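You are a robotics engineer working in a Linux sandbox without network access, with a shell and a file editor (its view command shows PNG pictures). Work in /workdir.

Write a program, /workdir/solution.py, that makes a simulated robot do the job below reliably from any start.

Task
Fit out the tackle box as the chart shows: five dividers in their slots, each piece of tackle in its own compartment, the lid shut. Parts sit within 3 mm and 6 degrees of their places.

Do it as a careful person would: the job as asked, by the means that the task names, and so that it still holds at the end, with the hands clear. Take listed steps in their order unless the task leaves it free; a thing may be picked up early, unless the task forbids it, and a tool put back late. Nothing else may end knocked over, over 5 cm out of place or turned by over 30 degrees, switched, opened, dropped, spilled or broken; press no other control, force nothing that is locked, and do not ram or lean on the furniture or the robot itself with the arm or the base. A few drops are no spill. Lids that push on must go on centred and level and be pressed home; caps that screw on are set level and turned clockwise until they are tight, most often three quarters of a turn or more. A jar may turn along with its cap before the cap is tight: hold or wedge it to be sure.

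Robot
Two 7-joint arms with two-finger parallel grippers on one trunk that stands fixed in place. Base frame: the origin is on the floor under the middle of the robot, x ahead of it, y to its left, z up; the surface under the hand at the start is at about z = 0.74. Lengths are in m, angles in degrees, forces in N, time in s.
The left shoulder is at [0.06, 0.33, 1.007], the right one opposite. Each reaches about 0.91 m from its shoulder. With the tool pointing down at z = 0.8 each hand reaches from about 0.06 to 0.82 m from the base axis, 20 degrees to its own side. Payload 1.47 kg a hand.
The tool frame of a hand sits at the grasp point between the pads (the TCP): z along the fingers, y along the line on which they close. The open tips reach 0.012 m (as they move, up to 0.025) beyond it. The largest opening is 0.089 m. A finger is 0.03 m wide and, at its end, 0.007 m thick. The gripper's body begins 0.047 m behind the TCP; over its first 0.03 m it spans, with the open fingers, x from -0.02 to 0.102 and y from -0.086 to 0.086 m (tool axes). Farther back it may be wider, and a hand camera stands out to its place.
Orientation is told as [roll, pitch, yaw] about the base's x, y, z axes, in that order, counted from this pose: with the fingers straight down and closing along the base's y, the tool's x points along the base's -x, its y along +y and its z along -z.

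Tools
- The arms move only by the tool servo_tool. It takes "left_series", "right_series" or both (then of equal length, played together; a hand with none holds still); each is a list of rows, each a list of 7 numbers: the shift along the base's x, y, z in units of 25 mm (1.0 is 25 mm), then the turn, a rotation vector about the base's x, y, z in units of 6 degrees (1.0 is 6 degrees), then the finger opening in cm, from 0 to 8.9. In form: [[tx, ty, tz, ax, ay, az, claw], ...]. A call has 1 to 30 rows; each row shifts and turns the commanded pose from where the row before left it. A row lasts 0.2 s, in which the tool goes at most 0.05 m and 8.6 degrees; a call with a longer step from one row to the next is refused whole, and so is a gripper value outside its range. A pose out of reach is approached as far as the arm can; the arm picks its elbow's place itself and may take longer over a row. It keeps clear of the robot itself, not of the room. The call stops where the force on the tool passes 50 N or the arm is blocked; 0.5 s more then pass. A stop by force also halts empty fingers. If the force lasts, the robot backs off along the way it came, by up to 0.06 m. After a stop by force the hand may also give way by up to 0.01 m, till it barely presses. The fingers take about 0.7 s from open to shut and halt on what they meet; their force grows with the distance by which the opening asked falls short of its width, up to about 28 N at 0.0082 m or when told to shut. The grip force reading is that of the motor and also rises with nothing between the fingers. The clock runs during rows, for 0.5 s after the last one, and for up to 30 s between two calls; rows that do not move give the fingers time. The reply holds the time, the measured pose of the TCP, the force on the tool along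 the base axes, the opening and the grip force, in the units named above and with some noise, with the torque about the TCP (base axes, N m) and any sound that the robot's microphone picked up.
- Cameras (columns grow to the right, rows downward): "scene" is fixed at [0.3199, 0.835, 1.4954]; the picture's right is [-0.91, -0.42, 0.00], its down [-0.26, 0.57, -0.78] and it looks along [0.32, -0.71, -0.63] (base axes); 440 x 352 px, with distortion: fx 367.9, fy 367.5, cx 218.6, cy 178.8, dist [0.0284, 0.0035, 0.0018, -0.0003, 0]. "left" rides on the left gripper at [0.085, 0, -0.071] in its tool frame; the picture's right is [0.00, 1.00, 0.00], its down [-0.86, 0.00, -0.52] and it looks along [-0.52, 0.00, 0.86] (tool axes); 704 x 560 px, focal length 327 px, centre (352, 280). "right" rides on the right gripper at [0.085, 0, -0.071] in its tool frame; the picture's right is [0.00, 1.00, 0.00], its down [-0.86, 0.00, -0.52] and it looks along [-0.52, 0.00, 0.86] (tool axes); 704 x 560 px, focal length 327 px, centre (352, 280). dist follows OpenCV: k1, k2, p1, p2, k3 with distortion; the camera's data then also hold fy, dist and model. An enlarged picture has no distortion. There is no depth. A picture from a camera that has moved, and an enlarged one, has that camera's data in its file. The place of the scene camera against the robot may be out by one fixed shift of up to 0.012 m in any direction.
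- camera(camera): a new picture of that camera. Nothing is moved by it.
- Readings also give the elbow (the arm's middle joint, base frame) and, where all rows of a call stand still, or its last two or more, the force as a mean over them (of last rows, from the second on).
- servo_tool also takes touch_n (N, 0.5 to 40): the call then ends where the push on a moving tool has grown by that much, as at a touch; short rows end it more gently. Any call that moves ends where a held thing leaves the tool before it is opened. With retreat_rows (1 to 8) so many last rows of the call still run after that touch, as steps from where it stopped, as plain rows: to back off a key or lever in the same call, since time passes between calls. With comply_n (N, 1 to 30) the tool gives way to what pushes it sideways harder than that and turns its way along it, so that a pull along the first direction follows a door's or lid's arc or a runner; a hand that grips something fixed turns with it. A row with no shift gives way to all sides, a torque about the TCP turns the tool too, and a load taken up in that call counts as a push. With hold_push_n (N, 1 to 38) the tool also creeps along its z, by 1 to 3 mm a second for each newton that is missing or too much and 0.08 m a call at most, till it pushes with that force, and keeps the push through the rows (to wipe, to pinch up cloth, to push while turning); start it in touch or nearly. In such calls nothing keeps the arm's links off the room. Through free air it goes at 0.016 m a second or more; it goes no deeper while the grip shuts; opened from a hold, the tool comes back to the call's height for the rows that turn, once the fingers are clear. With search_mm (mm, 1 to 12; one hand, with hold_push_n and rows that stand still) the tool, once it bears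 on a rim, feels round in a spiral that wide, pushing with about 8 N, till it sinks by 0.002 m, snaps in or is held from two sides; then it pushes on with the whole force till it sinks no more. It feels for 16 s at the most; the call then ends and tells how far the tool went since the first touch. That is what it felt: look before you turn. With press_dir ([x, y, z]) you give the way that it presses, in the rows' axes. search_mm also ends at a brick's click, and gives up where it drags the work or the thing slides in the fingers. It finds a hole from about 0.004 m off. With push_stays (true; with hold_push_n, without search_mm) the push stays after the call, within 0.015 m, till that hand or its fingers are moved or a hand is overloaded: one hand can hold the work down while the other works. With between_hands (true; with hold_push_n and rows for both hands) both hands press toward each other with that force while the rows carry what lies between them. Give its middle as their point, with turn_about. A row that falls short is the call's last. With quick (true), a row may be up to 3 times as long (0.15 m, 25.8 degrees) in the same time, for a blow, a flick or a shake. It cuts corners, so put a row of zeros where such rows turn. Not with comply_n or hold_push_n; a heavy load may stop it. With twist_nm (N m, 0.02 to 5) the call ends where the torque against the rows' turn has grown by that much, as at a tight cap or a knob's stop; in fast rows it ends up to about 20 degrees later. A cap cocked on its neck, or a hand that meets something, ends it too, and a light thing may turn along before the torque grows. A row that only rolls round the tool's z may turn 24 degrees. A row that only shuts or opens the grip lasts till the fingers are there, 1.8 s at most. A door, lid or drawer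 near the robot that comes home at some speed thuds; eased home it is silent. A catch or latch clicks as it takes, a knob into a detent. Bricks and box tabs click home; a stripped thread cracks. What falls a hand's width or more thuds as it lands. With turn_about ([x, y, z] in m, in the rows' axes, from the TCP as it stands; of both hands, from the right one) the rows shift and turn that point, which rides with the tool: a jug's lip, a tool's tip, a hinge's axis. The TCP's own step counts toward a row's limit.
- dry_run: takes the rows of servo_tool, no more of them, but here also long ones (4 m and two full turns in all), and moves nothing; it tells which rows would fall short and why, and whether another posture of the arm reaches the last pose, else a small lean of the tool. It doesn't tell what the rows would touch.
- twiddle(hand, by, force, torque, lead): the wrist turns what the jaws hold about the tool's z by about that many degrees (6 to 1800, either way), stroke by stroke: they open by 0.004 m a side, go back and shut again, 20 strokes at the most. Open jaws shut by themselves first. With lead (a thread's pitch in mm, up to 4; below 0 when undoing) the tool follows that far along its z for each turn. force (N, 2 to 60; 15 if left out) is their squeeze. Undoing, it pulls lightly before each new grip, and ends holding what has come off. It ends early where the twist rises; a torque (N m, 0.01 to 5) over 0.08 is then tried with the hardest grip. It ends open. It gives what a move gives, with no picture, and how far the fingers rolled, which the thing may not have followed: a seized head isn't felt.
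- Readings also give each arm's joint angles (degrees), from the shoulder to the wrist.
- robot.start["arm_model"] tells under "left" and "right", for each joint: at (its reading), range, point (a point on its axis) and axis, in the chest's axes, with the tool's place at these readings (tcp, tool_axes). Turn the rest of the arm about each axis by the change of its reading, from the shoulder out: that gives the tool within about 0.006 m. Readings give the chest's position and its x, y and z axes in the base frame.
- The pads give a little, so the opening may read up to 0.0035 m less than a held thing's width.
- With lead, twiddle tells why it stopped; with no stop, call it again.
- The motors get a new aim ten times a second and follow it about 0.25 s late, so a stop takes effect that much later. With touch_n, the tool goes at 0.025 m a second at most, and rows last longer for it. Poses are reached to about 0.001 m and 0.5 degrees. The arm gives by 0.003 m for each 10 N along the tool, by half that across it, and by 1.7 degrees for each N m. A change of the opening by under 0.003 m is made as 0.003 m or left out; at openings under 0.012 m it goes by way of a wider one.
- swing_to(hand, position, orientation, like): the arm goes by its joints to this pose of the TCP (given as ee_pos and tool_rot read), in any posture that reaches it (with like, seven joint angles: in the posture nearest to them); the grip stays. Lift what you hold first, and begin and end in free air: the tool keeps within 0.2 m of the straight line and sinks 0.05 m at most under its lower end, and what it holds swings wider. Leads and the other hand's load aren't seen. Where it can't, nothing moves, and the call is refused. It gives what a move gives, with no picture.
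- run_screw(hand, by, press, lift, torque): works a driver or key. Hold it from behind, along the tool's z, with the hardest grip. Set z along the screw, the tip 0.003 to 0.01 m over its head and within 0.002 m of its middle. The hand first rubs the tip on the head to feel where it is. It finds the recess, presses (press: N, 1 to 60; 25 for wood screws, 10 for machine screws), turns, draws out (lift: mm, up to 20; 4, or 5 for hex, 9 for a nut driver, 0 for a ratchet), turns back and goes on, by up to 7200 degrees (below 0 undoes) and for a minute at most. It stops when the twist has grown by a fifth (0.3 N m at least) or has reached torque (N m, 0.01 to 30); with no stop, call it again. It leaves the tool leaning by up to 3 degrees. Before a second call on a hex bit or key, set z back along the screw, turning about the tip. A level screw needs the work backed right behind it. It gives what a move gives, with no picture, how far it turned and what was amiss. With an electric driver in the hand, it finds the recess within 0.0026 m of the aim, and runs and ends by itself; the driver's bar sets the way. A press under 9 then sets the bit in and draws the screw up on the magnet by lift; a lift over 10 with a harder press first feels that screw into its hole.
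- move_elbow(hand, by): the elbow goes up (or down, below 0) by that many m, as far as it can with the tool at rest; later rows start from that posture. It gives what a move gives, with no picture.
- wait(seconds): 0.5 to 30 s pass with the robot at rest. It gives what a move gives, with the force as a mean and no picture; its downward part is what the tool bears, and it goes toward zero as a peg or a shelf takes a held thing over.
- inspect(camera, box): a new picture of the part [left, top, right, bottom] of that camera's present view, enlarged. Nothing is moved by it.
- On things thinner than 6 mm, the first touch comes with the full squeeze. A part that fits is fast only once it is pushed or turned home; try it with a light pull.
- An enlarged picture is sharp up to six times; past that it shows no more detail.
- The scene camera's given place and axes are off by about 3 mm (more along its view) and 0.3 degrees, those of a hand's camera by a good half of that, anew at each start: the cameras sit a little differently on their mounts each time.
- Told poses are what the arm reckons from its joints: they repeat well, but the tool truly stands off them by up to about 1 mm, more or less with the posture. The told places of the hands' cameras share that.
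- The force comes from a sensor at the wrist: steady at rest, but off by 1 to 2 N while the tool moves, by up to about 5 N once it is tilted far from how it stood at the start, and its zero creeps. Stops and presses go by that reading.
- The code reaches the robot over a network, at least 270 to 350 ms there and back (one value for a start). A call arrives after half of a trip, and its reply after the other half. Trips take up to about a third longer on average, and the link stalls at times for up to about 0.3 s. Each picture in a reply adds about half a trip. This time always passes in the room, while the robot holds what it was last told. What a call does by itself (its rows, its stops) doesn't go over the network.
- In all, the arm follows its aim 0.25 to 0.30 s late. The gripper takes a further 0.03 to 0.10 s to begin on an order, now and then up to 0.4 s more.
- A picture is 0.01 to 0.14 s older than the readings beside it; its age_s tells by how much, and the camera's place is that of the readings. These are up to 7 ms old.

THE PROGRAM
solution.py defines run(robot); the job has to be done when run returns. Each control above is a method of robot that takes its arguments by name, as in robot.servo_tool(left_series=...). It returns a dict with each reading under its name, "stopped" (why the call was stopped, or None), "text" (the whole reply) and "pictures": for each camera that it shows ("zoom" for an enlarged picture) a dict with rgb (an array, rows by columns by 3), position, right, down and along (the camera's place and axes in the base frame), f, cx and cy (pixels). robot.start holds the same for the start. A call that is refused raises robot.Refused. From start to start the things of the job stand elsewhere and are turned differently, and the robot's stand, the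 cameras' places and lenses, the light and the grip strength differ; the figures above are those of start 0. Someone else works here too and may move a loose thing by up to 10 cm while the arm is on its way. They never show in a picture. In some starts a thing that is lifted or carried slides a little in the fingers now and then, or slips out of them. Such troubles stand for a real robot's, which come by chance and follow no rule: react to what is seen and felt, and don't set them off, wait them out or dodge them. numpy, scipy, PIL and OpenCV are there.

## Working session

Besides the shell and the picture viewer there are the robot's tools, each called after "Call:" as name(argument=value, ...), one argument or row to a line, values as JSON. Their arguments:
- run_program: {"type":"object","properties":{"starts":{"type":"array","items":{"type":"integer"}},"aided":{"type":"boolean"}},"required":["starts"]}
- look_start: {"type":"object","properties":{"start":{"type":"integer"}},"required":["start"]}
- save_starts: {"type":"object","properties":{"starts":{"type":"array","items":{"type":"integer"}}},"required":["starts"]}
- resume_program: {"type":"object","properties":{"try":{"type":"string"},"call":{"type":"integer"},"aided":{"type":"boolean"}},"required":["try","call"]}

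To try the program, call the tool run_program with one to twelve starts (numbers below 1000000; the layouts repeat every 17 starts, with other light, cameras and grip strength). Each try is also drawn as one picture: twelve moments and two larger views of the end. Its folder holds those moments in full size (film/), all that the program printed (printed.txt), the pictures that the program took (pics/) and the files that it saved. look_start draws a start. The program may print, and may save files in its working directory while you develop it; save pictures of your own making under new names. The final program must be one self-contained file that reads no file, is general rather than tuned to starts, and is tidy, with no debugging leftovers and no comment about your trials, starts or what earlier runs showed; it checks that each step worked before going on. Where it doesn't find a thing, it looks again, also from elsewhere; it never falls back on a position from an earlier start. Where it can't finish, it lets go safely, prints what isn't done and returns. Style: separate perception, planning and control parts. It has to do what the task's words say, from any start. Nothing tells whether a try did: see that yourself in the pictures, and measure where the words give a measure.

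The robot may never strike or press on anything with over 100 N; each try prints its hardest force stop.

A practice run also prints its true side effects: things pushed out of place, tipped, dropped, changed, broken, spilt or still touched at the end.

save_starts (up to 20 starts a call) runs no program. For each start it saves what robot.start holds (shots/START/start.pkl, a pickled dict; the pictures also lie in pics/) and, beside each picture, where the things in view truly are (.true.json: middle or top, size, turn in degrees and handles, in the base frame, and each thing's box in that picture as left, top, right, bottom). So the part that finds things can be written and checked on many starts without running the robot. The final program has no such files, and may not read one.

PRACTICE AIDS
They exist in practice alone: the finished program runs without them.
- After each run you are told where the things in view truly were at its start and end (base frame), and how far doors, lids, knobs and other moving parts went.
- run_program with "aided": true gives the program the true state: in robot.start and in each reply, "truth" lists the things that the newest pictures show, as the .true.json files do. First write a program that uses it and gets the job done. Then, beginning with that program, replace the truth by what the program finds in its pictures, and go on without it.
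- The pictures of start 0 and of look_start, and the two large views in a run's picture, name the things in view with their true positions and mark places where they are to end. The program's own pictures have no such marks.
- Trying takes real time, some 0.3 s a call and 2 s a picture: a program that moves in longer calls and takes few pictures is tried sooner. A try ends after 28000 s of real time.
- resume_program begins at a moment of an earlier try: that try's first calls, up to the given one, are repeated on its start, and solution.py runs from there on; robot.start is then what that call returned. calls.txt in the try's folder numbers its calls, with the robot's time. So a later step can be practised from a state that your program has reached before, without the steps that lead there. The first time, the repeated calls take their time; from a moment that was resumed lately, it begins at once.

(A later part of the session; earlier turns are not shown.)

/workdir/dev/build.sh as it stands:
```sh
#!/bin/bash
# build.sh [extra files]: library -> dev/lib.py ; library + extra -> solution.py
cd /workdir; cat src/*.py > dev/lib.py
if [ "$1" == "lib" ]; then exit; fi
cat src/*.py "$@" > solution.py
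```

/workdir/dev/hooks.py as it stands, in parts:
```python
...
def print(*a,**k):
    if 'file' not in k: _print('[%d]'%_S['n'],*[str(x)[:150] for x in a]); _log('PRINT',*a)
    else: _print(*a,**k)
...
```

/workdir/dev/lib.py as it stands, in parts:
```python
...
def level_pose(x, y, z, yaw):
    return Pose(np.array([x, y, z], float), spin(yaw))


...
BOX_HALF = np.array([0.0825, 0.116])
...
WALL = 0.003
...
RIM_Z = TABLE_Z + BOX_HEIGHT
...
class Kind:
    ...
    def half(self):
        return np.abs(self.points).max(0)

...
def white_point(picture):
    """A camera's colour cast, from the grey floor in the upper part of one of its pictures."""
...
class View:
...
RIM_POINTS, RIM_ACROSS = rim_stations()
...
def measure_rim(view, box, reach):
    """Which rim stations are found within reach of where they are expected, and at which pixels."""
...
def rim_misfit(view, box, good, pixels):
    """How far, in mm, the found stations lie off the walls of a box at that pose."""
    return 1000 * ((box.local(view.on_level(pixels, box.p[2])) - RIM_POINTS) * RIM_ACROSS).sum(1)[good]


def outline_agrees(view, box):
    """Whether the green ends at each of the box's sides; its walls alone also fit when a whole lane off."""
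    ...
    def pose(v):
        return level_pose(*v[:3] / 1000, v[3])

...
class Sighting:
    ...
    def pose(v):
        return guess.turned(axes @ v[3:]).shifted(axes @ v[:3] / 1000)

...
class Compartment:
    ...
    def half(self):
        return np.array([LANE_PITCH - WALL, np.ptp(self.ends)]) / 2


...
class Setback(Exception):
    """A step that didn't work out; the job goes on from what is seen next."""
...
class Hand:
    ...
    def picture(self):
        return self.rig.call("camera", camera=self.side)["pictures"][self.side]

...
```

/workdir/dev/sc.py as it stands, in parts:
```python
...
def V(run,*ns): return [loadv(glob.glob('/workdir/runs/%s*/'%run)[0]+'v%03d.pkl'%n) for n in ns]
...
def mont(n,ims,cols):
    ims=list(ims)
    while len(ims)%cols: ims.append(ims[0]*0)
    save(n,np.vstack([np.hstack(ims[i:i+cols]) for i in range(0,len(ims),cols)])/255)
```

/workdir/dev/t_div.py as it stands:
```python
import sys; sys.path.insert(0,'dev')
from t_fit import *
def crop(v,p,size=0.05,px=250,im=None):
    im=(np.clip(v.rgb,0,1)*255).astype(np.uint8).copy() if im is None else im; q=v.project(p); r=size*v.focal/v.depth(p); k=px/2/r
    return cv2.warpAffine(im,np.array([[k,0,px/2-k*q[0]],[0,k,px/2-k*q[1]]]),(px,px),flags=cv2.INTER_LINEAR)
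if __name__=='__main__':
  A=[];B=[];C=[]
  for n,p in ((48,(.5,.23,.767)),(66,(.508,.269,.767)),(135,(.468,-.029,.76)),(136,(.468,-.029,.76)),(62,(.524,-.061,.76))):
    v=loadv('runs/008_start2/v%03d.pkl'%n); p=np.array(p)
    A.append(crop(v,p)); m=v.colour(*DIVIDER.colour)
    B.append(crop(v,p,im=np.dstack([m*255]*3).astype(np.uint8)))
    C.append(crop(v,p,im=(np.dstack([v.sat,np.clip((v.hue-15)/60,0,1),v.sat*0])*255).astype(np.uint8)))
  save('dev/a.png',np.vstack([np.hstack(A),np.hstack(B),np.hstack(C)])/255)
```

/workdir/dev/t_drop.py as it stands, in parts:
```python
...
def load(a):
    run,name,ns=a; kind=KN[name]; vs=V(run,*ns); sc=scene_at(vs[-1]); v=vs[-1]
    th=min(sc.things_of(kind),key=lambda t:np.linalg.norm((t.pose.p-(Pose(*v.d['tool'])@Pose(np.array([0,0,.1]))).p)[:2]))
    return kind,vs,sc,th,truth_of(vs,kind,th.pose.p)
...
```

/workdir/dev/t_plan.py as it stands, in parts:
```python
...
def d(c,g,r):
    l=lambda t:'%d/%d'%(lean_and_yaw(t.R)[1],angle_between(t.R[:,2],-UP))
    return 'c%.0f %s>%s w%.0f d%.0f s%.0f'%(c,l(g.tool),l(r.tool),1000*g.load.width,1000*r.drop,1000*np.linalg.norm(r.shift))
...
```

```bash
cd /workdir; cat src/d_box.py; cat src/c_view.py; ls runs/038_start133 | head -50; cat dev/sc.py
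```

```text
# ---- The box ---------------------------------------------------------------------------------------------------------

def rim_stations():
    """Points on the middle lines of the walls' tops, clear of the ribs, and the directions across those lines."""
    long_walls = grid(lane_x(np.arange(LANES + 1) - 0.5), slot_y(np.arange(SLOTS + 1) + 0.5), [-0.008, 0.008])
    end_walls = grid(lane_x(np.arange(LANES)), np.array([-1, 1]) * (BOX_HALF[1] - WALL / 2), [-0.016, 0, 0.016])
    points = [(x, y + along, 0) for x, y, along in long_walls] + [(x + along, y, 0) for x, y, along in end_walls]
    across = [(1, 0, 0)] * len(long_walls) + [(0, 1, 0)] * len(end_walls)
    return np.array(points, float), np.array(across, float)


RIM_POINTS, RIM_ACROSS = rim_stations()


def box_green(view):
    return view.colour((60, 170), (0.12, 0.75), (0.08, 1))


def rim_brightness(view):
    """An image in which the walls' tops stand out from both the walls' sides and the wood around."""
    return view.rgb[..., 1] - 0.45 * view.rgb[..., 0]


def search_box(view, middle, reach, yaws, cell=0.0015):
    """The pose near a given middle at which the pattern of the walls' tops fits the picture best."""
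    brightness, green = np.log(np.maximum(rim_brightness(view), 0.02)), box_green(view)
    steps = np.arange(-reach - 0.13, reach + 0.13, cell)
    plane = np.pad(grid(steps, steps), ((0, 0), (0, 1))).reshape(len(steps), len(steps), 3)
    wall, size = round(WALL / cell), np.round(2 * BOX_HALF / cell).astype(int)
    best = (-np.inf, None)
    for yaw in yaws:
        points = level_pose(*middle[:2], RIM_Z, yaw).apply(plane)
        level, inside = view.sample(brightness, points), view.sample(green, points)
        score = 0.15 * ndimage.uniform_filter(inside, size)
        for axis, walls in enumerate((np.unique(RIM_POINTS[RIM_ACROSS[:, k] > 0, k]) for k in (0, 1))):
            ridge = level - (np.roll(level, wall, axis) + np.roll(level, -wall, axis)) / 2
            lines = ndimage.uniform_filter1d(np.clip(ridge, -0.3, 0.3) * inside, size[1 - axis], 1 - axis)
            score = score + sum(np.roll(lines, -round(offset / cell), axis) for offset in walls) / len(walls)
        score[np.abs(plane).max(-1) > reach] = -np.inf
        index = np.unravel_index(score.argmax(), score.shape)
        if score[index] > best[0]:
            best = (score[index], Pose(points[index], spin(yaw)))
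    return best[1]


def measure_rim(view, box, reach):
    """Which rim stations are found within reach of where they are expected, and at which pixels."""
    step, half = 0.0001, round(WALL / 2 / 0.0001)
    offsets = np.arange(-reach - WALL, reach + WALL + step / 2, step)
    along = RIM_ACROSS[:, [1, 0, 2]]
    points = (RIM_POINTS[:, None, None] + RIM_ACROSS[:, None, None] * offsets[:, None, None]
              + along[:, None, None] * np.linspace(-0.004, 0.004, 7)[:, None])
    profile = view.sample(rim_brightness(view), box.apply(points), np.nan).mean(2)
    slope = ndimage.gaussian_filter1d(profile, 2, axis=1, order=1)
    response = np.nan_to_num(slope[:, half:-3 * half] - slope[:, 3 * half:-half])
    peak = response.argmax(1)
    found = box.apply(RIM_POINTS + RIM_ACROSS * offsets[2 * half + peak][:, None])
    good = (peak > 0) & (peak < response.shape[1] - 1) & (response.max(1) > 0.002) & np.isfinite(profile).all(1)
    return good & (view.sample(box_green(view), found) > 0.5), view.project(found)


def rim_misfit(view, box, good, pixels):
    """How far, in mm, the found stations lie off the walls of a box at that pose."""
    return 1000 * ((box.local(view.on_level(pixels, box.p[2])) - RIM_POINTS) * RIM_ACROSS).sum(1)[good]


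def outline_agrees(view, box):
    """Whether the green ends at each of the box's sides; its walls alone also fit when a whole lane off."""
    body = Block.spanning((*-BOX_HALF, -BOX_HEIGHT), (*BOX_HALF, 0), box).grown(0.002)
    ground = view.colour((0, 45), (0, 0.54), (0.12, 1)) | view.colour((0, 360), (0, 0.08), (0.3, 1))
    green = box_green(view) & (view.sat > 0.2)
    lines = [(-0.003, 0.0), (0.0, -0.016), (0.005, -BOX_HEIGHT), *((out, 0.0) for out in (0.005, 0.015, 0.03, 0.045))]
    for axis, sign, (out, height) in product((0, 1), (-1, 1), lines):
        points = grid([sign * (BOX_HALF[axis] + out)], np.linspace(-0.95, 0.95, 24) * BOX_HALF[1 - axis], [height])
        points = box.apply(points[:, [axis, 1 - axis, 2]])
        shown = ~view.hidden(view.project(points), view.depth(points))
        if out > 0:
            shown &= body.entry(view.camera.p, points - view.camera.p) == np.inf
        if shown.sum() > 4 and view.sample(green if out > 0 else ground, points[shown]).mean() > 0.7:
            return False
    return True


def fit_box(view, guess):
    """The box's pose refined from a close guess, or None where too little of the rim agrees."""
    values = np.array([*guess.p * 1000, guess.yaw])

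    def pose(v):
        return level_pose(*v[:3] / 1000, v[3])

    for reach in (0.004, 0.002, 0.001):
        good, pixels = measure_rim(view, pose(values), reach)
        if good.sum() < 12:
            return None
        values = least_squares(lambda v: np.append(rim_misfit(view, pose(v), good, pixels), (v[2] - RIM_Z * 1000) / 10),
                               values, loss="cauchy", f_scale=reach * 250).x
    agree = RIM_POINTS[good][np.abs(rim_misfit(view, pose(values), good, pixels)) < 0.5]
    at_ends = np.abs(agree[:, 1]) > BOX_HALF[1] - WALL
    if len(agree) < 22 or at_ends.sum() < 3 or len(np.unique(agree[~at_ends, 0])) < 3:
        return None
    return pose(values) if outline_agrees(view, pose(values)) else None


def find_box(view):
    """The box's pose from the whole picture, or None."""
    mask = cv2.morphologyEx((box_green(view) & (view.sat > 0.2)).astype(np.uint8), cv2.MORPH_OPEN, np.ones((7, 7)))
    _, _, stats, middles = cv2.connectedComponentsWithStats(mask)
    for index in 1 + np.argsort(-stats[1:, cv2.CC_STAT_AREA])[:2]:
        rough = search_box(view, view.on_level(middles[index], RIM_Z - 0.01), 0.09, np.arange(-45, 46, 2.0))
        for lanes in (0, 1, -1):
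            box = fit_box(view, rough.shifted(lanes * LANE_PITCH * rough.R[:, 0]))
            if box is not None:
                return box
    return None


def follow_box(view, last):
    """The box's pose in a view, looked for first where it was last; None if it isn't seen."""
    return (fit_box(view, last) or fit_box(view, search_box(view, last.p, 0.015, last.yaw + np.arange(-4, 5, 2.0)))
            or find_box(view))


def rims_agree(views, box):
    return all((np.abs(rim_misfit(view, box, *measure_rim(view, box, 0.001))) < 0.5).sum() >= 20 for view in views)


def calibrate_mount(views, boxes):
    """The camera's mount error that makes several views of the box agree, and the box's pose."""
    measured = [measure_rim(view, box, 0.001) for view, box in zip(views, boxes)]

    def unpack(v):
        return Pose(v[:3] / 1000, turn(v[3:6])), level_pose(v[6] / 1000, v[7] / 1000, RIM_Z, v[8])

    def misfit(v):
        error, box = unpack(v)
        for view in views:
            view.camera = view.told @ error
        parts = [rim_misfit(view, box, *found) for view, found in zip(views, measured)]
        return np.concatenate(parts + [v[:3] / 10, v[3:6] * 2])

    start = np.array([0, 0, 0, 0, 0, 0, *boxes[0].p[:2] * 1000, boxes[0].yaw])
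    rough = least_squares(misfit, start, loss="soft_l1", f_scale=0.5).x
    return unpack(least_squares(misfit, rough, loss="cauchy", f_scale=0.4).x)


# ======================================================================================================================
# Perception
# ======================================================================================================================

TINTS = 80


def white_point(picture):
    """A camera's colour cast, from the grey floor in the upper part of one of its pictures."""
    rgb = np.asarray(picture["rgb"], np.float32) / 255
    rgb = cv2.GaussianBlur(rgb[:len(rgb) // 2], (0, 0), 1.5).reshape(-1, 3)
    high, low = rgb.max(1), rgb.min(1)
    pale = rgb[(high > 0.25) & (high < 0.95) & (low > 0.74 * high)]
    white = np.median(pale, 0) if len(pale) > 500 else np.ones(3, np.float32)
    return white / white.mean()


class View:
    """A hand camera's picture with the camera's pose, corrected for its colour cast and the error of its mount."""

    def __init__(self, picture, side, mount_error, white, hands):
        axes = np.column_stack([picture["right"], picture["down"], picture["along"]])
        self.told = Pose(np.array(picture["position"], float), Rotation.from_matrix(axes).as_matrix())
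        self.camera = self.told @ mount_error
        self.focal = float(picture["f"])
        self.centre = np.array([picture["cx"], picture["cy"]], float) - 0.5
        self.rgb = np.minimum(np.asarray(picture["rgb"], np.float32) / 255 / white, 1 / white.max())
        self.hue, self.sat, self.val = cv2.split(cv2.cvtColor(cv2.GaussianBlur(self.rgb, (0, 0), 0.8),
                                                              cv2.COLOR_RGB2HSV))
        self.side, self.hands, self._masks = side, list(hands), {}

    @cached_property
    def tint(self):
        """Each pixel's colour, apart from its brightness, as two indices below TINTS."""
        level = np.log(cv2.GaussianBlur(self.rgb, (0, 0), 0.8) + 0.04)
        return np.clip((level[..., [0, 2]] - level[..., [1]]) / 0.03 + TINTS / 2, 0, TINTS - 1).astype(np.uint8)

    def project(self, points):
        local = self.camera.local(points)
        return local[..., :2] / np.maximum(local[..., 2:], 1e-3) * self.focal + self.centre

    def rays(self, pixels):
        flat = (np.asarray(pixels, float) - self.centre) / self.focal
        return np.concatenate([flat, np.ones_like(flat[..., :1])], -1) @ self.camera.R.T

    def on_level(self, pixels, z):
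        rays = self.rays(pixels)
        return self.camera.p + rays * (z - self.camera.p[2]) / np.minimum(rays[..., 2:], -1e-3)

    def sample(self, image, points, outside=0.0):
        """The image's values where the points appear."""
        pixels = self.project(points)
        return ndimage.map_coordinates(np.asarray(image, np.float32), [pixels[..., 1], pixels[..., 0]], order=1,
                                       cval=outside)

    def hidden(self, pixels, depth, blocks=()):
        """Which pixels lie outside the picture, or show a hand or one of the blocks nearer than the depth."""
        rays, size = self.rays(pixels), np.array(self.val.shape[::-1])
        result = ((pixels < 2) | (pixels > size - 3)).any(-1)
        for block in [*self.hands, *blocks]:
            result |= block.grown(0.0015).entry(self.camera.p, rays) < depth
        return result

    def pixel(self, point):
        return np.clip(np.round(self.project(point)), 0, np.array(self.val.shape[::-1]) - 1).astype(int)

    def faces(self, point, radius):
        """Whether a ball round the point comes into the picture."""
        depth, outside = self.depth(point), np.linalg.norm(self.project(point) - self.pixel(point))
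        return depth > 0.04 and outside < 1 + radius * self.focal / depth

    def depth(self, point):
        return self.camera.local(point)[..., 2]

    def colour(self, hue, sat=(0, 1), val=(0, 1)):
        """The mask of pixels within the given ranges."""
        if (hue, sat, val) not in self._masks:
            self._masks[hue, sat, val] = (((self.hue - hue[0]) % 360 <= hue[1] - hue[0]) & (self.sat >= sat[0])
                                          & (self.sat <= sat[1]) & (self.val >= val[0])
                                          & (np.minimum(self.val, 1) <= val[1]))
        return self._masks[hue, sat, val]

    def own_colour(self, kind):
        return reduce(np.logical_or, (self.colour(*shade) for shade in kind.shades), self.colour(*kind.colour))

calls.txt
film
film.png
log.txt
pics
printed.txt
solution.py
v006.pkl
v008.pkl
v010.pkl
v012.pkl
v015.pkl
v018.pkl
v020.pkl
v022.pkl
v024.pkl
v026.pkl
v028.pkl
v030.pkl
v032.pkl
v034.pkl
v039.pkl
v041.pkl
v043.pkl
v045.pkl
v048.pkl
v051.pkl
v053.pkl
v055.pkl
v057.pkl
v059.pkl
v061.pkl
v063.pkl
v065.pkl
v067.pkl
v072.pkl
v074.pkl
v076.pkl
v078.pkl
v081.pkl
v084.pkl
v086.pkl
v088.pkl
v090.pkl
v092.pkl
v094.pkl
v096.pkl
v098.pkl
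v100.pkl
import sys; sys.path.insert(0,'/workdir/dev')
from t_div import *
from t_plan import CELLS,SL
KN={k.name:k for k in (*TACKLE,DIVIDER)}
KEY={'minnow':'minnow','pencil':'pencil','crank':'crank','popper':'popper','sinker':'sinker','bead tub':'tub','float':'float','leader spool':'spool','divider':'yellow divider'}
def V(run,*ns): return [loadv(glob.glob('/workdir/runs/%s*/'%run)[0]+'v%03d.pkl'%n) for n in ns]
def scene_at(v):
    d=v.d; sc=Scene(Pose(*d['box'])); b=follow_box(v,sc.box)
    sc.seated=set(d['seated']); sc.things=[Sighting(KN[n],Pose(p,R),m) for n,p,R,m in d['things']]
    sc.chart=Chart(SL,{k:Compartment(*c) for k,c in CELLS.items()},Block(Pose(np.array([3.,0,0])),np.ones(3)*.1))
    if d.get('board'): sc.board=Pose(*d['board'])
    if d.get('rack'): sc.rack=Pose(*d['rack'])
    if b is not None: sc.move_box(b)
    return sc
def truth_of(vs,kind,p=None):
    c=[t for v in vs for t in v.d['truth'] or [] if KEY[kind.name] in t['name']]
    return min(c,key=lambda t:0 if p is None else np.linalg.norm(np.array(t['centre'])-p)) if c else None
def fmt(a): return ','.join('%.1f'%x for x in a)
def drawb(v,kind,pose,blocks,reach=0.004,size=0.06,px=240):
    im=(np.clip(v.rgb,0,1)**0.7*255).astype(np.uint8).copy(); q=v.project(pose.p); r=size*v.focal/v.depth(pose.p); k=px/2/r
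    M=np.array([[k,0,px/2-k*q[0]],[0,k,px/2-k*q[1]]]); im=cv2.warpAffine(im,M,(px,px),flags=cv2.INTER_CUBIC)
    for o in outlines(v,kind,pose): cv2.polylines(im,[np.round((o*k+M[:,2])*8).astype(np.int32)],True,(0,255,255),1,cv2.LINE_AA,3)
    for p in border(v,kind,pose,reach,blocks): cv2.circle(im,tuple(np.round(p*k+M[:,2]).astype(int).tolist()),0,(255,0,0),2)
    return im
def mont(n,ims,cols):
    ims=list(ims)
    while len(ims)%cols: ims.append(ims[0]*0)
    save(n,np.vstack([np.hstack(ims[i:i+cols]) for i in range(0,len(ims),cols)])/255)
```

```bash
cd /workdir; grep -n "def save" -A4 dev/*.py | head -12; cat > dev/t133.py <<'E'
from sc import *
ns=[6,8,10,12,15,18,20,22,24,26,28,30,32,34]
vs=V('038_start133',*ns)
tb=level_pose(.541,.023,RIM_Z,7)
def why(view,guess):
    values=np.array([*guess.p*1000,guess.yaw]); pose=lambda v: level_pose(*v[:3]/1000,v[3])
    for reach in (0.004,0.002,0.001):
        good,pixels=measure_rim(view,pose(values),reach)
        if good.sum()<12: return 'few %d'%good.sum()
        values=least_squares(lambda v: np.append(rim_misfit(view,pose(v),good,pixels),(v[2]-RIM_Z*1000)/10),values,loss='cauchy',f_scale=reach*250).x
    agree=RIM_POINTS[good][np.abs(rim_misfit(view,pose(values),good,pixels))<.5]
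    at_ends=np.abs(agree[:,1])>BOX_HALF[1]-WALL
    return values.round(1),good.sum(),len(agree),at_ends.sum(),outline_agrees(view,pose(values))
if __name__=='__main__':
  for n,v in zip(ns,vs): print(n,v.side,why(v,tb),v.d['white'].round(2))
  mont('a',[cv2.resize((np.clip(v.rgb,0,1)*255).astype(np.uint8),(469,373)) for v in vs[:9]],3)
E
python3 dev/t133.py; ls -t dev/*.png /tmp/*.png | head -3
```

```text
dev/data.py:15:def save(n,im): cv2.imwrite(n,np.ascontiguousarray((np.clip(im,0,1)*255).astype(np.uint8)[:,:,::-1]))
dev/data.py-16-NAMES=['minnow','pencil','crank','popper','sinker','tub','float','spool']
dev/data.py-17-def rectv(v,c,yaw,w,h,res):
dev/data.py-18-    u,t=np.meshgrid((np.arange(int(w/res))+.5)*res-w/2,(np.arange(int(h/res))+.5)*res-h/2)
dev/data.py-19-    X=level_pose(*c,yaw).apply(np.stack([u,-t,0*u],-1)); q=v.project(X).astype(np.float32)
--
dev/vis.py:15:def save(n,im): cv2.imwrite(n,np.ascontiguousarray(im[:,:,::-1]))
6 left few 0 [1. 1. 1.]
8 left few 0 [1. 1. 1.]
10 left few 0 [1. 1. 1.]
12 left few 0 [1. 1. 1.]
15 right few 0 [1.05 1.   0.95]
18 left few 0 [1. 1. 1.]
20 left few 0 [1. 1. 1.]
22 left few 0 [1. 1. 1.]
24 left few 0 [1. 1. 1.]
26 left few 0 [1. 1. 1.]
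28 left few 0 [1. 1. 1.]
30 left few 0 [1. 1. 1.]
32 left few 0 [1. 1. 1.]
34 left few 0 [1. 1. 1.]
dev/a.png
dev/c.png
dev/b.pngTraceback (most recent call last):
  File "/workdir/dev/t133.py", line 16, in <module>
    mont('a',[cv2.resize((np.clip(v.rgb,0,1)*255).astype(np.uint8),(469,373)) for v in vs[:9]],3)
    ~~~~^^^^^^^^^^^^^^^^^^^^^^^^^^^^^^^^^^^^^^^^^^^^^^^^^^^^^^^^^^^^^^^^^^^^^^^^^^^^^^^^^^^^^^^^^
  File "/workdir/dev/sc.py", line 28, in mont
    save(n,np.vstack([np.hstack(ims[i:i+cols]) for i in range(0,len(ims),cols)])/255)
    ~~~~^^^^^^^^^^^^^^^^^^^^^^^^^^^^^^^^^^^^^^^^^^^^^^^^^^^^^^^^^^^^^^^^^^^^^^^^^^^^^
  File "/workdir/dev/data.py", line 15, in save
    def save(n,im): cv2.imwrite(n,np.ascontiguousarray((np.clip(im,0,1)*255).astype(np.uint8)[:,:,::-1]))
                    ~~~~~~~~~~~^^^^^^^^^^^^^^^^^^^^^^^^^^^^^^^^^^^^^^^^^^^^^^^^^^^^^^^^^^^^^^^^^^^^^^^^^^
cv2.error: OpenCV(4.12.0) /io/opencv/modules/imgcodecs/src/loadsave.cpp:1051: error: (-2:Unspecified error) could not find a writer for the specified extension in function 'imwrite_'

ls: cannot access '/tmp/*.png': No such file or directory
```

```bash
cd /workdir; sed -i "s/mont('a'/mont('dev\/a.png'/" dev/t133.py; python3 dev/t133.py >/dev/null; ls runs/038_start133/pics | head -8; cat runs/038_start133/log.txt | head
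```

```text
000_left.json
000_left.png
000_right.json
000_right.png
000_scene.json
000_scene.png
002_left.json
002_left.png
[34 78s] PRINT Setback: the left camera couldn't be set against the box.
[67 160s] PRINT Setback: the left camera couldn't be set against the box.
[100 238s] PRINT Setback: the left camera couldn't be set against the box.
[101 244s] PRINT Not done: the dividers; the tackle; the lid.
```

View /workdir/dev/a.png

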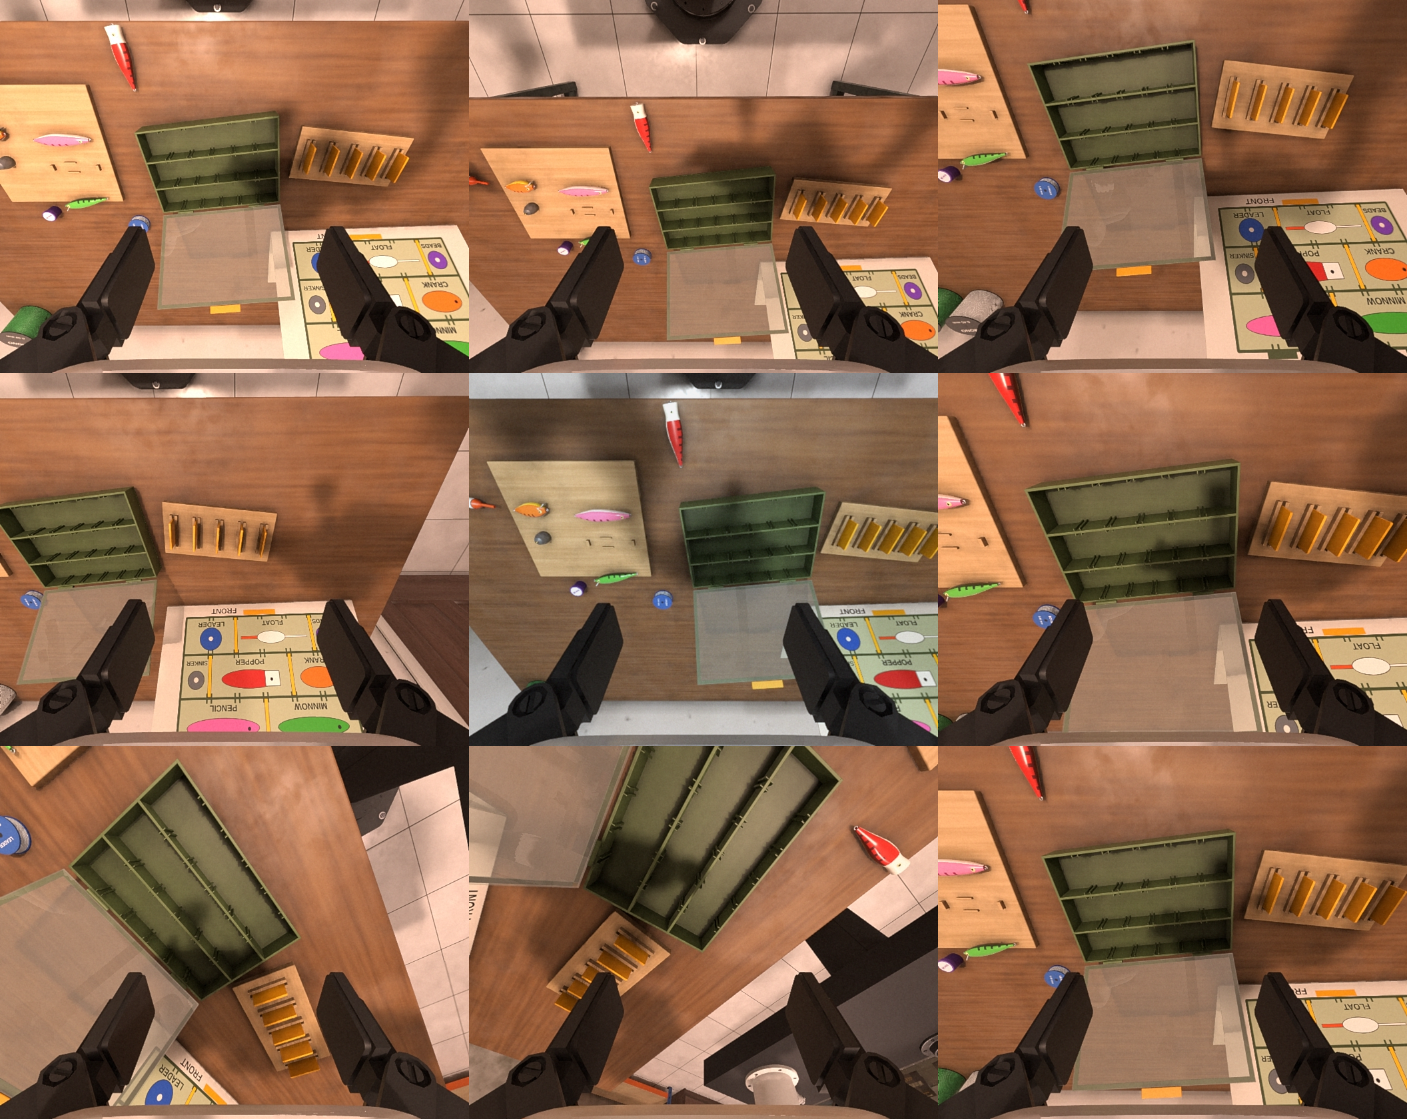

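```bash
cd /workdir; head -8 runs/038_start133/calls.txt | cut -c1-160; ls runs/038_start133/pics | head -14; grep -n "def park" -A14 src/m_control.py; cat > dev/t_white.py <<'E'
from sc import *
import os
seen={}
for r in sorted(glob.glob('/workdir/runs/*_start*')):
    s=int(r.split('start')[1].split('_')[0]) if r.split('start')[1].split('_')[0].isdigit() else None
    for side in ('left','right'):
        f=[x for x in sorted(glob.glob(r+'/pics/00[1-5]_%s.png'%side))]
        if f and r.split('/')[-1]>='026': seen[s,side]=f[0]
import pickle; pickle.dump(seen,open('/workdir/dev/white.pkl','wb'))
for k,f in sorted(seen.items()):
    im=cv2.imread(f)[:,:,::-1]; rgb=cv2.GaussianBlur(im[:280].astype(np.float32)/255,(0,0),1.5).reshape(-1,3)
    hi,lo=rgb.max(1),rgb.min(1); ok=(hi>.25)&(hi<.95)
    print(k,white_point({'rgb':im}).round(2),(ok&(lo>.74*hi)).sum(),(ok&(lo>.55*hi)).sum(),end=' | ')
E
python3 dev/t_white.py
```

```text
1 2.8 s servo_tool
2 3.1 s camera
3 5.5 s servo_tool
4 5.9 s camera
5 9.2 s servo_tool
6 9.6 s camera
7 13.4 s servo_tool
8 13.7 s camera
000_left.json
000_left.png
000_right.json
000_right.png
000_scene.json
000_scene.png
002_left.json
002_left.png
005_right.json
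005_right.png
007_left.json
007_left.png
010_left.json
010_left.png
182:    def park(self, hand, afresh=False):
183-        """Takes a hand to its side of the robot; afresh, or if its joints don't let it get there, in a new posture."""
184-        home = self.home(hand)
185-        if not self.is_parked(hand):
186-            hand.move(*(self.route(hand, home, hand.asked_gap) or [hand.pose.raised(0.1), home]))
187-        if not self.is_parked(hand):
188-            hand.move(hand.pose.at_height(max(hand.pose.p[2], home.p[2])))
189-        if (afresh or not self.is_parked(hand)) and hand.pose.p[2] > home.p[2] - 0.1:
190-            self.rig.call("swing_to", hand=hand.side, position=home.p.tolist(), like=HOME_JOINTS,
191-                          orientation=[0.0, 0.0, float(lean_and_yaw(home.R)[1])])
192-
193-    def unwind(self, hand):
194-        """Brings the elbow back over the arm's line, from which it drifts until the shoulder's joint is at its end."""
195-        if abs(hand.reading("joint angles")[2]) > 55:
196-            self.park(hand, afresh=True)
(2, 'right') [1.03 1.01 0.96] 37015 124235 | (11, 'left') [1.02 1.01 0.97] 136261 176290 | (11, 'right') [1.   1.02 0.98] 136549 184127 | (13, 'left') [1.07 1.   0.92] 96651 105892 | (15, 'left') [1.1 1.  0.9] 126649 136348 | (17, 'left') [0.99 1.01 0.99] 98939 175883 | (18, 'left') [1.07 0.99 0.94] 64469 95339 | (19, 'left') [1.04 1.   0.96] 24166 116247 | (20, 'left') [1.01 1.   0.98] 89299 172802 | (20, 'right') [1.01 1.01 0.99] 101016 184156 | (21, 'left') [1.02 1.   0.98] 32560 167240 | (22, 'left') [1.03 1.12 0.85] 6816 125332 | (23, 'left') [1.03 1.01 0.96] 97770 137227 | (24, 'left') [1.05 1.01 0.93] 22911 88693 | (25, 'left') [1.09 0.99 0.92] 135285 136688 | (25, 'right') [0.99 1.01 1.  ] 135692 190626 | (26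, 'left') [1.08 1.02 0.9 ] 130182 137717 | (27, 'left') [1.06 0.99 0.95] 70910 120642 | (28, 'left') [1.01 1.   0.99] 136419 186468 | (28, 'right') [1.04 0.99 0.97] 135857 168917 | (29, 'left') [1.05 1.   0.95] 116381 131751 | (29, 'right') [1.04 1.01 0.95] 116709 161835 | (31, 'left') [1.01 1.01 0.98] 95746 167143 | (31, 'right') [1.01 1.01 0.98] 98287 182045 | (32, 'left') [1.03 1.   0.97] 76476 103488 | (32, 'right') [1.03 1.   0.97] 136252 165742 | (33, 'left') [1.1  0.99 0.91] 92929 95311 | (34, 'left') [1.02 1.01 0.97] 135847 156294 | (34, 'right') [1.01 1.01 0.97] 137794 184706 | (35, 'left') [1.04 1.   0.97] 117561 140033 | (37, 'left') [1. 1. 1.] 95320 184422 | (37, 'right') [1.   0.99 1.  ] 99492 189067 | (45, 'left') [1.05 1.01 0.94] 83910 97171 | (45, 'right') [1.02 1.01 0.98] 136488 176164 | (49, 'left') [1.03 1.   0.97] 135426 152221 | (49, 'right') [1.02 0.99 0.98] 138460 169535 | (102, 'left') [1.   1.01 0.99] 137062 182993 | (102, 'right') [1.02 1.   0.98] 137944 178219 | (104, 'left') [1.01 1.   0.98] 96811 171628 | (104, 'right') [1.05 1.   0.95] 97616 160449 | (106, 'left') [0.98 1.   1.02] 95784 189228 | (106, 'right') [1.02 0.99 0.99] 78622 151314 | (107, 'left') [1.05 1.   0.95] 75566 100367 | (108, 'left') [1.02 1.02 0.95] 135641 156492 | (108, 'right') [1.05 1.01 0.94] 135124 155564 | (109, 'left') [1.05 1.   0.95] 100471 137100 | (109, 'right') [1.03 1.   0.96] 98950 152791 | (114, 'left') [0.97 1.   1.03] 117140 192357 | (114, 'right') [0.97 1.   1.03] 118976 192092 | (115, 'left') [1.03 1.02 0.95] 135382 138379 | (115, 'right') [1.04 1.01 0.95] 136735 157794 | (120, 'left') [1.05 1.01 0.94] 115794 129995 | (122, 'left') [1.02 1.01 0.97] 95837 148558 | (122, 'right') [1.02 1.   0.98] 100581 177491 | (127, 'left') [1.05 1.   0.95] 135231 139016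 | (127, 'right') [1.08 1.   0.93] 133990 142665 | (128, 'left') [1.03 0.99 0.98] 137554 177014 | (129, 'left') [1.06 1.   0.94] 75793 108646 | (130, 'left') [1.02 1.01 0.97] 134990 161031 | (130, 'right') [1.06 1.   0.94] 134449 151631 | (133, 'left') [1. 1. 1.] 52 85075 | (133, 'right') [1.05 1.   0.95] 98760 168166 | (134, 'left') [1.08 0.99 0.92] 137650 138962 | (135, 'left') [1.07 0.99 0.94] 116175 118764 | 
```

```bash
cd /workdir; cat > dev/t_white2.py <<'E'
from sc import *
import pickle
seen=pickle.load(open('/workdir/dev/white.pkl','rb'))
ks=[(133,'left'),(22,'left'),(2,'right'),(19,'left'),(24,'left'),(21,'left'),(15,'left'),(33,'left'),(18,'left'),(114,'left'),(106,'right'),(37,'left')]
mont('dev/a.png',[cv2.resize(cv2.imread(seen[k])[:,:,::-1],(352,280)) for k in ks],4)
E
python3 dev/t_white2.py; grep -n "def home" -A6 src/m_control.py; grep -n "TABLE\b.*=\|WORK_AREA =" src/*.py
```

```text
176:    def home(hand):
177-        return tool_pose([0.36, 0.46 * hand.sign, 1.0], 40 * hand.sign)
178-
179-    def is_parked(self, hand):
180-        return hand.pose.apart(self.home(hand))[0] < 0.02
181-
182-    def park(self, hand, afresh=False):
src/b_models.py:7:WORK_AREA = np.array([[0.15, -0.75], [0.92, 0.6]])
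src/b_models.py:270:TABLE = Block.spanning((0.1, -1.5, 0), (1.5, 1.5, TABLE_Z))
```

View /workdir/dev/a.png

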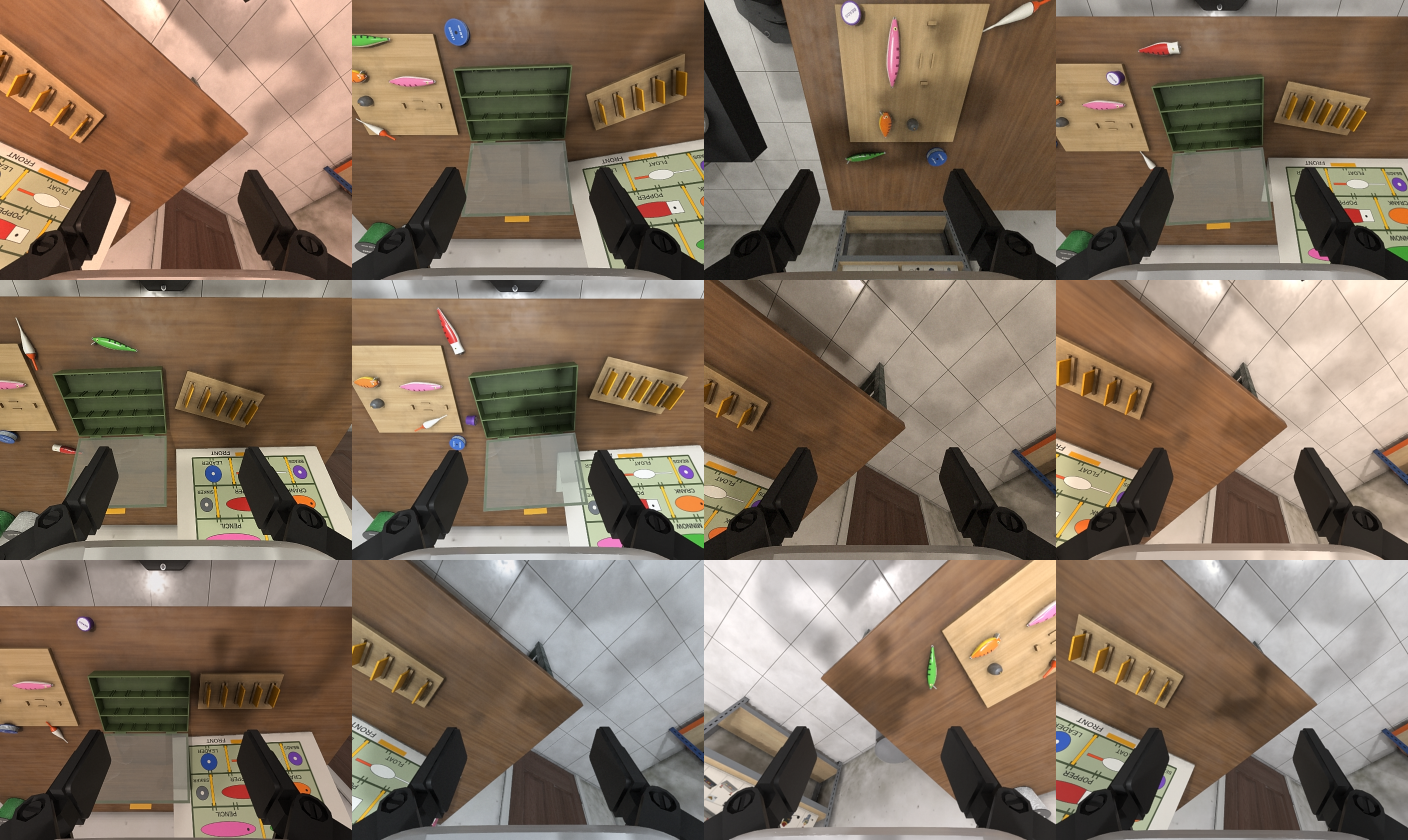

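```bash
cd /workdir; python3 - <<'E'
import sys; sys.path.insert(0,'/workdir/dev'); from ed import *
sub('src/c_view.py','''    """A camera's colour cast, from the grey floor in the upper part of one of its pictures."""
    rgb = np.asarray(picture["rgb"], np.float32) / 255
    rgb = cv2.GaussianBlur(rgb[:len(rgb) // 2], (0, 0), 1.5).reshape(-1, 3)
    high, low = rgb.max(1), rgb.min(1)
    pale = rgb[(high > 0.25) & (high < 0.95) & (low > 0.74 * high)]
    white = np.median(pale, 0) if len(pale) > 500 else np.ones(3, np.float32)
    return white / white.mean()
''','''    """A camera's colour cast, from the grey floor that shows beside the warmer wood in a picture's upper half."""
    rgb = np.asarray(picture["rgb"], np.float32) / 255
    rgb = cv2.GaussianBlur(rgb[:len(rgb) // 2], (0, 0), 1.5).reshape(-1, 3)
    rgb = rgb[(rgb.min(1) > 0.08) & (rgb.max(1) < 0.95)]
    if len(rgb) < 500:
        raise Setback("a camera shows nothing of the floor")
    coolness = np.log(rgb[:, 2] / rgb[:, 0])
    white = np.median(rgb[coolness > np.percentile(coolness, 90) - 0.15], 0)
    return white / white.mean()
''')
E
grep -n "class Setback" -B2 -A8 src/*.py; cp dev/lib.py dev/lib_old.py; dev/build.sh lib; cat > dev/t_white3.py <<'E'
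from sc import *
import lib_old,pickle
seen=pickle.load(open('/workdir/dev/white.pkl','rb'))
for k,f in sorted(seen.items()):
    im=cv2.imread(f)[:,:,::-1]; a,b=lib_old.white_point({'rgb':im}),white_point({'rgb':im})
    if abs(a-b).max()>.008: print(k,f.split('/')[3],a.round(2),b.round(2))
E
python3 dev/t_white3.py
```

```text
src/m_control.py-8-
src/m_control.py-9-
src/m_control.py:10:class Setback(Exception):
src/m_control.py-11-    """A step that didn't work out; the job goes on from what is seen next."""
src/m_control.py-12-
src/m_control.py-13-
src/m_control.py-14-class Lost(Setback):
src/m_control.py-15-    """A thing that was looked for everywhere."""
src/m_control.py-16-
src/m_control.py-17-
src/m_control.py-18-class Rig:
(21, 'left') 031_start21 [1.02 1.   0.98] [1.01 1.   0.99]
(22, 'left') 031_start22 [1.03 1.12 0.85] [1.03 1.15 0.82]
(133, 'left') 038_start133 [1. 1. 1.] [1.19 0.96 0.85]
```

Call:
save_starts(
  starts=[200,201,202,203,204,205,206,207,208,209,210,211,212,213,214,215,216,217,218,219],
)

```text
shots/200: start.pkl, pics/000_scene.true.json, pics/000_right.true.json, pics/000_left.true.json
shots/201: start.pkl, pics/000_scene.true.json, pics/000_right.true.json, pics/000_left.true.json
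shots/202: start.pkl, pics/000_scene.true.json, pics/000_right.true.json, pics/000_left.true.json
shots/203: start.pkl, pics/000_scene.true.json, pics/000_right.true.json, pics/000_left.true.json
shots/204: start.pkl, pics/000_scene.true.json, pics/000_right.true.json, pics/000_left.true.json
shots/205: start.pkl, pics/000_scene.true.json, pics/000_right.true.json, pics/000_left.true.json
shots/206: start.pkl, pics/000_scene.true.json, pics/000_right.true.json, pics/000_left.true.json
shots/207: start.pkl, pics/000_scene.true.json, pics/000_right.true.json, pics/000_left.true.json
shots/208: start.pkl, pics/000_scene.true.json, pics/000_right.true.json, pics/000_left.true.json
shots/209: start.pkl, pics/000_scene.true.json, pics/000_right.true.json, pics/000_left.true.json
shots/210: start.pkl, pics/000_scene.true.json, pics/000_right.true.json, pics/000_left.true.json
shots/211: start.pkl, pics/000_scene.true.json, pics/000_right.true.json, pics/000_left.true.json
shots/212: start.pkl, pics/000_scene.true.json, pics/000_right.true.json, pics/000_left.true.json
shots/213: start.pkl, pics/000_scene.true.json, pics/000_right.true.json, pics/000_left.true.json
shots/214: start.pkl, pics/000_scene.true.json, pics/000_right.true.json, pics/000_left.true.json
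shots/215: start.pkl, pics/000_scene.true.json, pics/000_right.true.json, pics/000_left.true.json
shots/216: start.pkl, pics/000_scene.true.json, pics/000_right.true.json, pics/000_left.true.json
shots/217: start.pkl, pics/000_scene.true.json, pics/000_right.true.json, pics/000_left.true.json
shots/218: start.pkl, pics/000_scene.true.json, pics/000_right.true.json, pics/000_left.true.json
shots/219: start.pkl, pics/000_scene.true.json, pics/000_right.true.json, pics/000_left.true.json
```

Call:
save_starts(
  starts=[220,221,222,223,224,225,226,227,228,229,230,231,232,233,234,235,236,237,238,239],
)

```text
shots/220: start.pkl, pics/000_scene.true.json, pics/000_right.true.json, pics/000_left.true.json
shots/221: start.pkl, pics/000_scene.true.json, pics/000_right.true.json, pics/000_left.true.json
shots/222: start.pkl, pics/000_scene.true.json, pics/000_right.true.json, pics/000_left.true.json
shots/223: start.pkl, pics/000_scene.true.json, pics/000_right.true.json, pics/000_left.true.json
shots/224: start.pkl, pics/000_scene.true.json, pics/000_right.true.json, pics/000_left.true.json
shots/225: start.pkl, pics/000_scene.true.json, pics/000_right.true.json, pics/000_left.true.json
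shots/226: start.pkl, pics/000_scene.true.json, pics/000_right.true.json, pics/000_left.true.json
shots/227: start.pkl, pics/000_scene.true.json, pics/000_right.true.json, pics/000_left.true.json
shots/228: start.pkl, pics/000_scene.true.json, pics/000_right.true.json, pics/000_left.true.json
shots/229: start.pkl, pics/000_scene.true.json, pics/000_right.true.json, pics/000_left.true.json
shots/230: start.pkl, pics/000_scene.true.json, pics/000_right.true.json, pics/000_left.true.json
shots/231: start.pkl, pics/000_scene.true.json, pics/000_right.true.json, pics/000_left.true.json
shots/232: start.pkl, pics/000_scene.true.json, pics/000_right.true.json, pics/000_left.true.json
shots/233: start.pkl, pics/000_scene.true.json, pics/000_right.true.json, pics/000_left.true.json
shots/234: start.pkl, pics/000_scene.true.json, pics/000_right.true.json, pics/000_left.true.json
shots/235: start.pkl, pics/000_scene.true.json, pics/000_right.true.json, pics/000_left.true.json
shots/236: start.pkl, pics/000_scene.true.json, pics/000_right.true.json, pics/000_left.true.json
shots/237: start.pkl, pics/000_scene.true.json, pics/000_right.true.json, pics/000_left.true.json
shots/238: start.pkl, pics/000_scene.true.json, pics/000_right.true.json, pics/000_left.true.json
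shots/239: start.pkl, pics/000_scene.true.json, pics/000_right.true.json, pics/000_left.true.json
```

Call:
save_starts(
  starts=[240,241,242,243,244,245,246,247,248,249,250,251,252,253,254,255,256,257,258,259],
)

```text
shots/240: start.pkl, pics/000_scene.true.json, pics/000_right.true.json, pics/000_left.true.json
shots/241: start.pkl, pics/000_scene.true.json, pics/000_right.true.json, pics/000_left.true.json
shots/242: start.pkl, pics/000_scene.true.json, pics/000_right.true.json, pics/000_left.true.json
shots/243: start.pkl, pics/000_scene.true.json, pics/000_right.true.json, pics/000_left.true.json
shots/244: start.pkl, pics/000_scene.true.json, pics/000_right.true.json, pics/000_left.true.json
shots/245: start.pkl, pics/000_scene.true.json, pics/000_right.true.json, pics/000_left.true.json
shots/246: start.pkl, pics/000_scene.true.json, pics/000_right.true.json, pics/000_left.true.json
shots/247: start.pkl, pics/000_scene.true.json, pics/000_right.true.json, pics/000_left.true.json
shots/248: start.pkl, pics/000_scene.true.json, pics/000_right.true.json, pics/000_left.true.json
shots/249: start.pkl, pics/000_scene.true.json, pics/000_right.true.json, pics/000_left.true.json
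shots/250: start.pkl, pics/000_scene.true.json, pics/000_right.true.json, pics/000_left.true.json
shots/251: start.pkl, pics/000_scene.true.json, pics/000_right.true.json, pics/000_left.true.json
shots/252: start.pkl, pics/000_scene.true.json, pics/000_right.true.json, pics/000_left.true.json
shots/253: start.pkl, pics/000_scene.true.json, pics/000_right.true.json, pics/000_left.true.json
shots/254: start.pkl, pics/000_scene.true.json, pics/000_right.true.json, pics/000_left.true.json
shots/255: start.pkl, pics/000_scene.true.json, pics/000_right.true.json, pics/000_left.true.json
shots/256: start.pkl, pics/000_scene.true.json, pics/000_right.true.json, pics/000_left.true.json
shots/257: start.pkl, pics/000_scene.true.json, pics/000_right.true.json, pics/000_left.true.json
shots/258: start.pkl, pics/000_scene.true.json, pics/000_right.true.json, pics/000_left.true.json
shots/259: start.pkl, pics/000_scene.true.json, pics/000_right.true.json, pics/000_left.true.json
```

Call:
save_starts(
  starts=[260,261,262,263,264,265,266,267,268,269,270,271,272,273,274,275,276,277,278,279],
)

```text
shots/260: start.pkl, pics/000_scene.true.json, pics/000_right.true.json, pics/000_left.true.json
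shots/261: start.pkl, pics/000_scene.true.json, pics/000_right.true.json, pics/000_left.true.json
shots/262: start.pkl, pics/000_scene.true.json, pics/000_right.true.json, pics/000_left.true.json
shots/263: start.pkl, pics/000_scene.true.json, pics/000_right.true.json, pics/000_left.true.json
shots/264: start.pkl, pics/000_scene.true.json, pics/000_right.true.json, pics/000_left.true.json
shots/265: start.pkl, pics/000_scene.true.json, pics/000_right.true.json, pics/000_left.true.json
shots/266: start.pkl, pics/000_scene.true.json, pics/000_right.true.json, pics/000_left.true.json
shots/267: start.pkl, pics/000_scene.true.json, pics/000_right.true.json, pics/000_left.true.json
shots/268: start.pkl, pics/000_scene.true.json, pics/000_right.true.json, pics/000_left.true.json
shots/269: start.pkl, pics/000_scene.true.json, pics/000_right.true.json, pics/000_left.true.json
shots/270: start.pkl, pics/000_scene.true.json, pics/000_right.true.json, pics/000_left.true.json
shots/271: start.pkl, pics/000_scene.true.json, pics/000_right.true.json, pics/000_left.true.json
shots/272: start.pkl, pics/000_scene.true.json, pics/000_right.true.json, pics/000_left.true.json
shots/273: start.pkl, pics/000_scene.true.json, pics/000_right.true.json, pics/000_left.true.json
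shots/274: start.pkl, pics/000_scene.true.json, pics/000_right.true.json, pics/000_left.true.json
shots/275: start.pkl, pics/000_scene.true.json, pics/000_right.true.json, pics/000_left.true.json
shots/276: start.pkl, pics/000_scene.true.json, pics/000_right.true.json, pics/000_left.true.json
shots/277: start.pkl, pics/000_scene.true.json, pics/000_right.true.json, pics/000_left.true.json
shots/278: start.pkl, pics/000_scene.true.json, pics/000_right.true.json, pics/000_left.true.json
shots/279: start.pkl, pics/000_scene.true.json, pics/000_right.true.json, pics/000_left.true.json
```

Call:
save_starts(
  starts=[280,281,282,283,284,285,286,287,288,289,290,291,292,293,294,295,296,297,298,299],
)

```text
shots/280: start.pkl, pics/000_scene.true.json, pics/000_right.true.json, pics/000_left.true.json
shots/281: start.pkl, pics/000_scene.true.json, pics/000_right.true.json, pics/000_left.true.json
shots/282: start.pkl, pics/000_scene.true.json, pics/000_right.true.json, pics/000_left.true.json
shots/283: start.pkl, pics/000_scene.true.json, pics/000_right.true.json, pics/000_left.true.json
shots/284: start.pkl, pics/000_scene.true.json, pics/000_right.true.json, pics/000_left.true.json
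shots/285: start.pkl, pics/000_scene.true.json, pics/000_right.true.json, pics/000_left.true.json
shots/286: start.pkl, pics/000_scene.true.json, pics/000_right.true.json, pics/000_left.true.json
shots/287: start.pkl, pics/000_scene.true.json, pics/000_right.true.json, pics/000_left.true.json
shots/288: start.pkl, pics/000_scene.true.json, pics/000_right.true.json, pics/000_left.true.json
shots/289: start.pkl, pics/000_scene.true.json, pics/000_right.true.json, pics/000_left.true.json
shots/290: start.pkl, pics/000_scene.true.json, pics/000_right.true.json, pics/000_left.true.json
shots/291: start.pkl, pics/000_scene.true.json, pics/000_right.true.json, pics/000_left.true.json
shots/292: start.pkl, pics/000_scene.true.json, pics/000_right.true.json, pics/000_left.true.json
shots/293: start.pkl, pics/000_scene.true.json, pics/000_right.true.json, pics/000_left.true.json
shots/294: start.pkl, pics/000_scene.true.json, pics/000_right.true.json, pics/000_left.true.json
shots/295: start.pkl, pics/000_scene.true.json, pics/000_right.true.json, pics/000_left.true.json
shots/296: start.pkl, pics/000_scene.true.json, pics/000_right.true.json, pics/000_left.true.json
shots/297: start.pkl, pics/000_scene.true.json, pics/000_right.true.json, pics/000_left.true.json
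shots/298: start.pkl, pics/000_scene.true.json, pics/000_right.true.json, pics/000_left.true.json
shots/299: start.pkl, pics/000_scene.true.json, pics/000_right.true.json, pics/000_left.true.json
```

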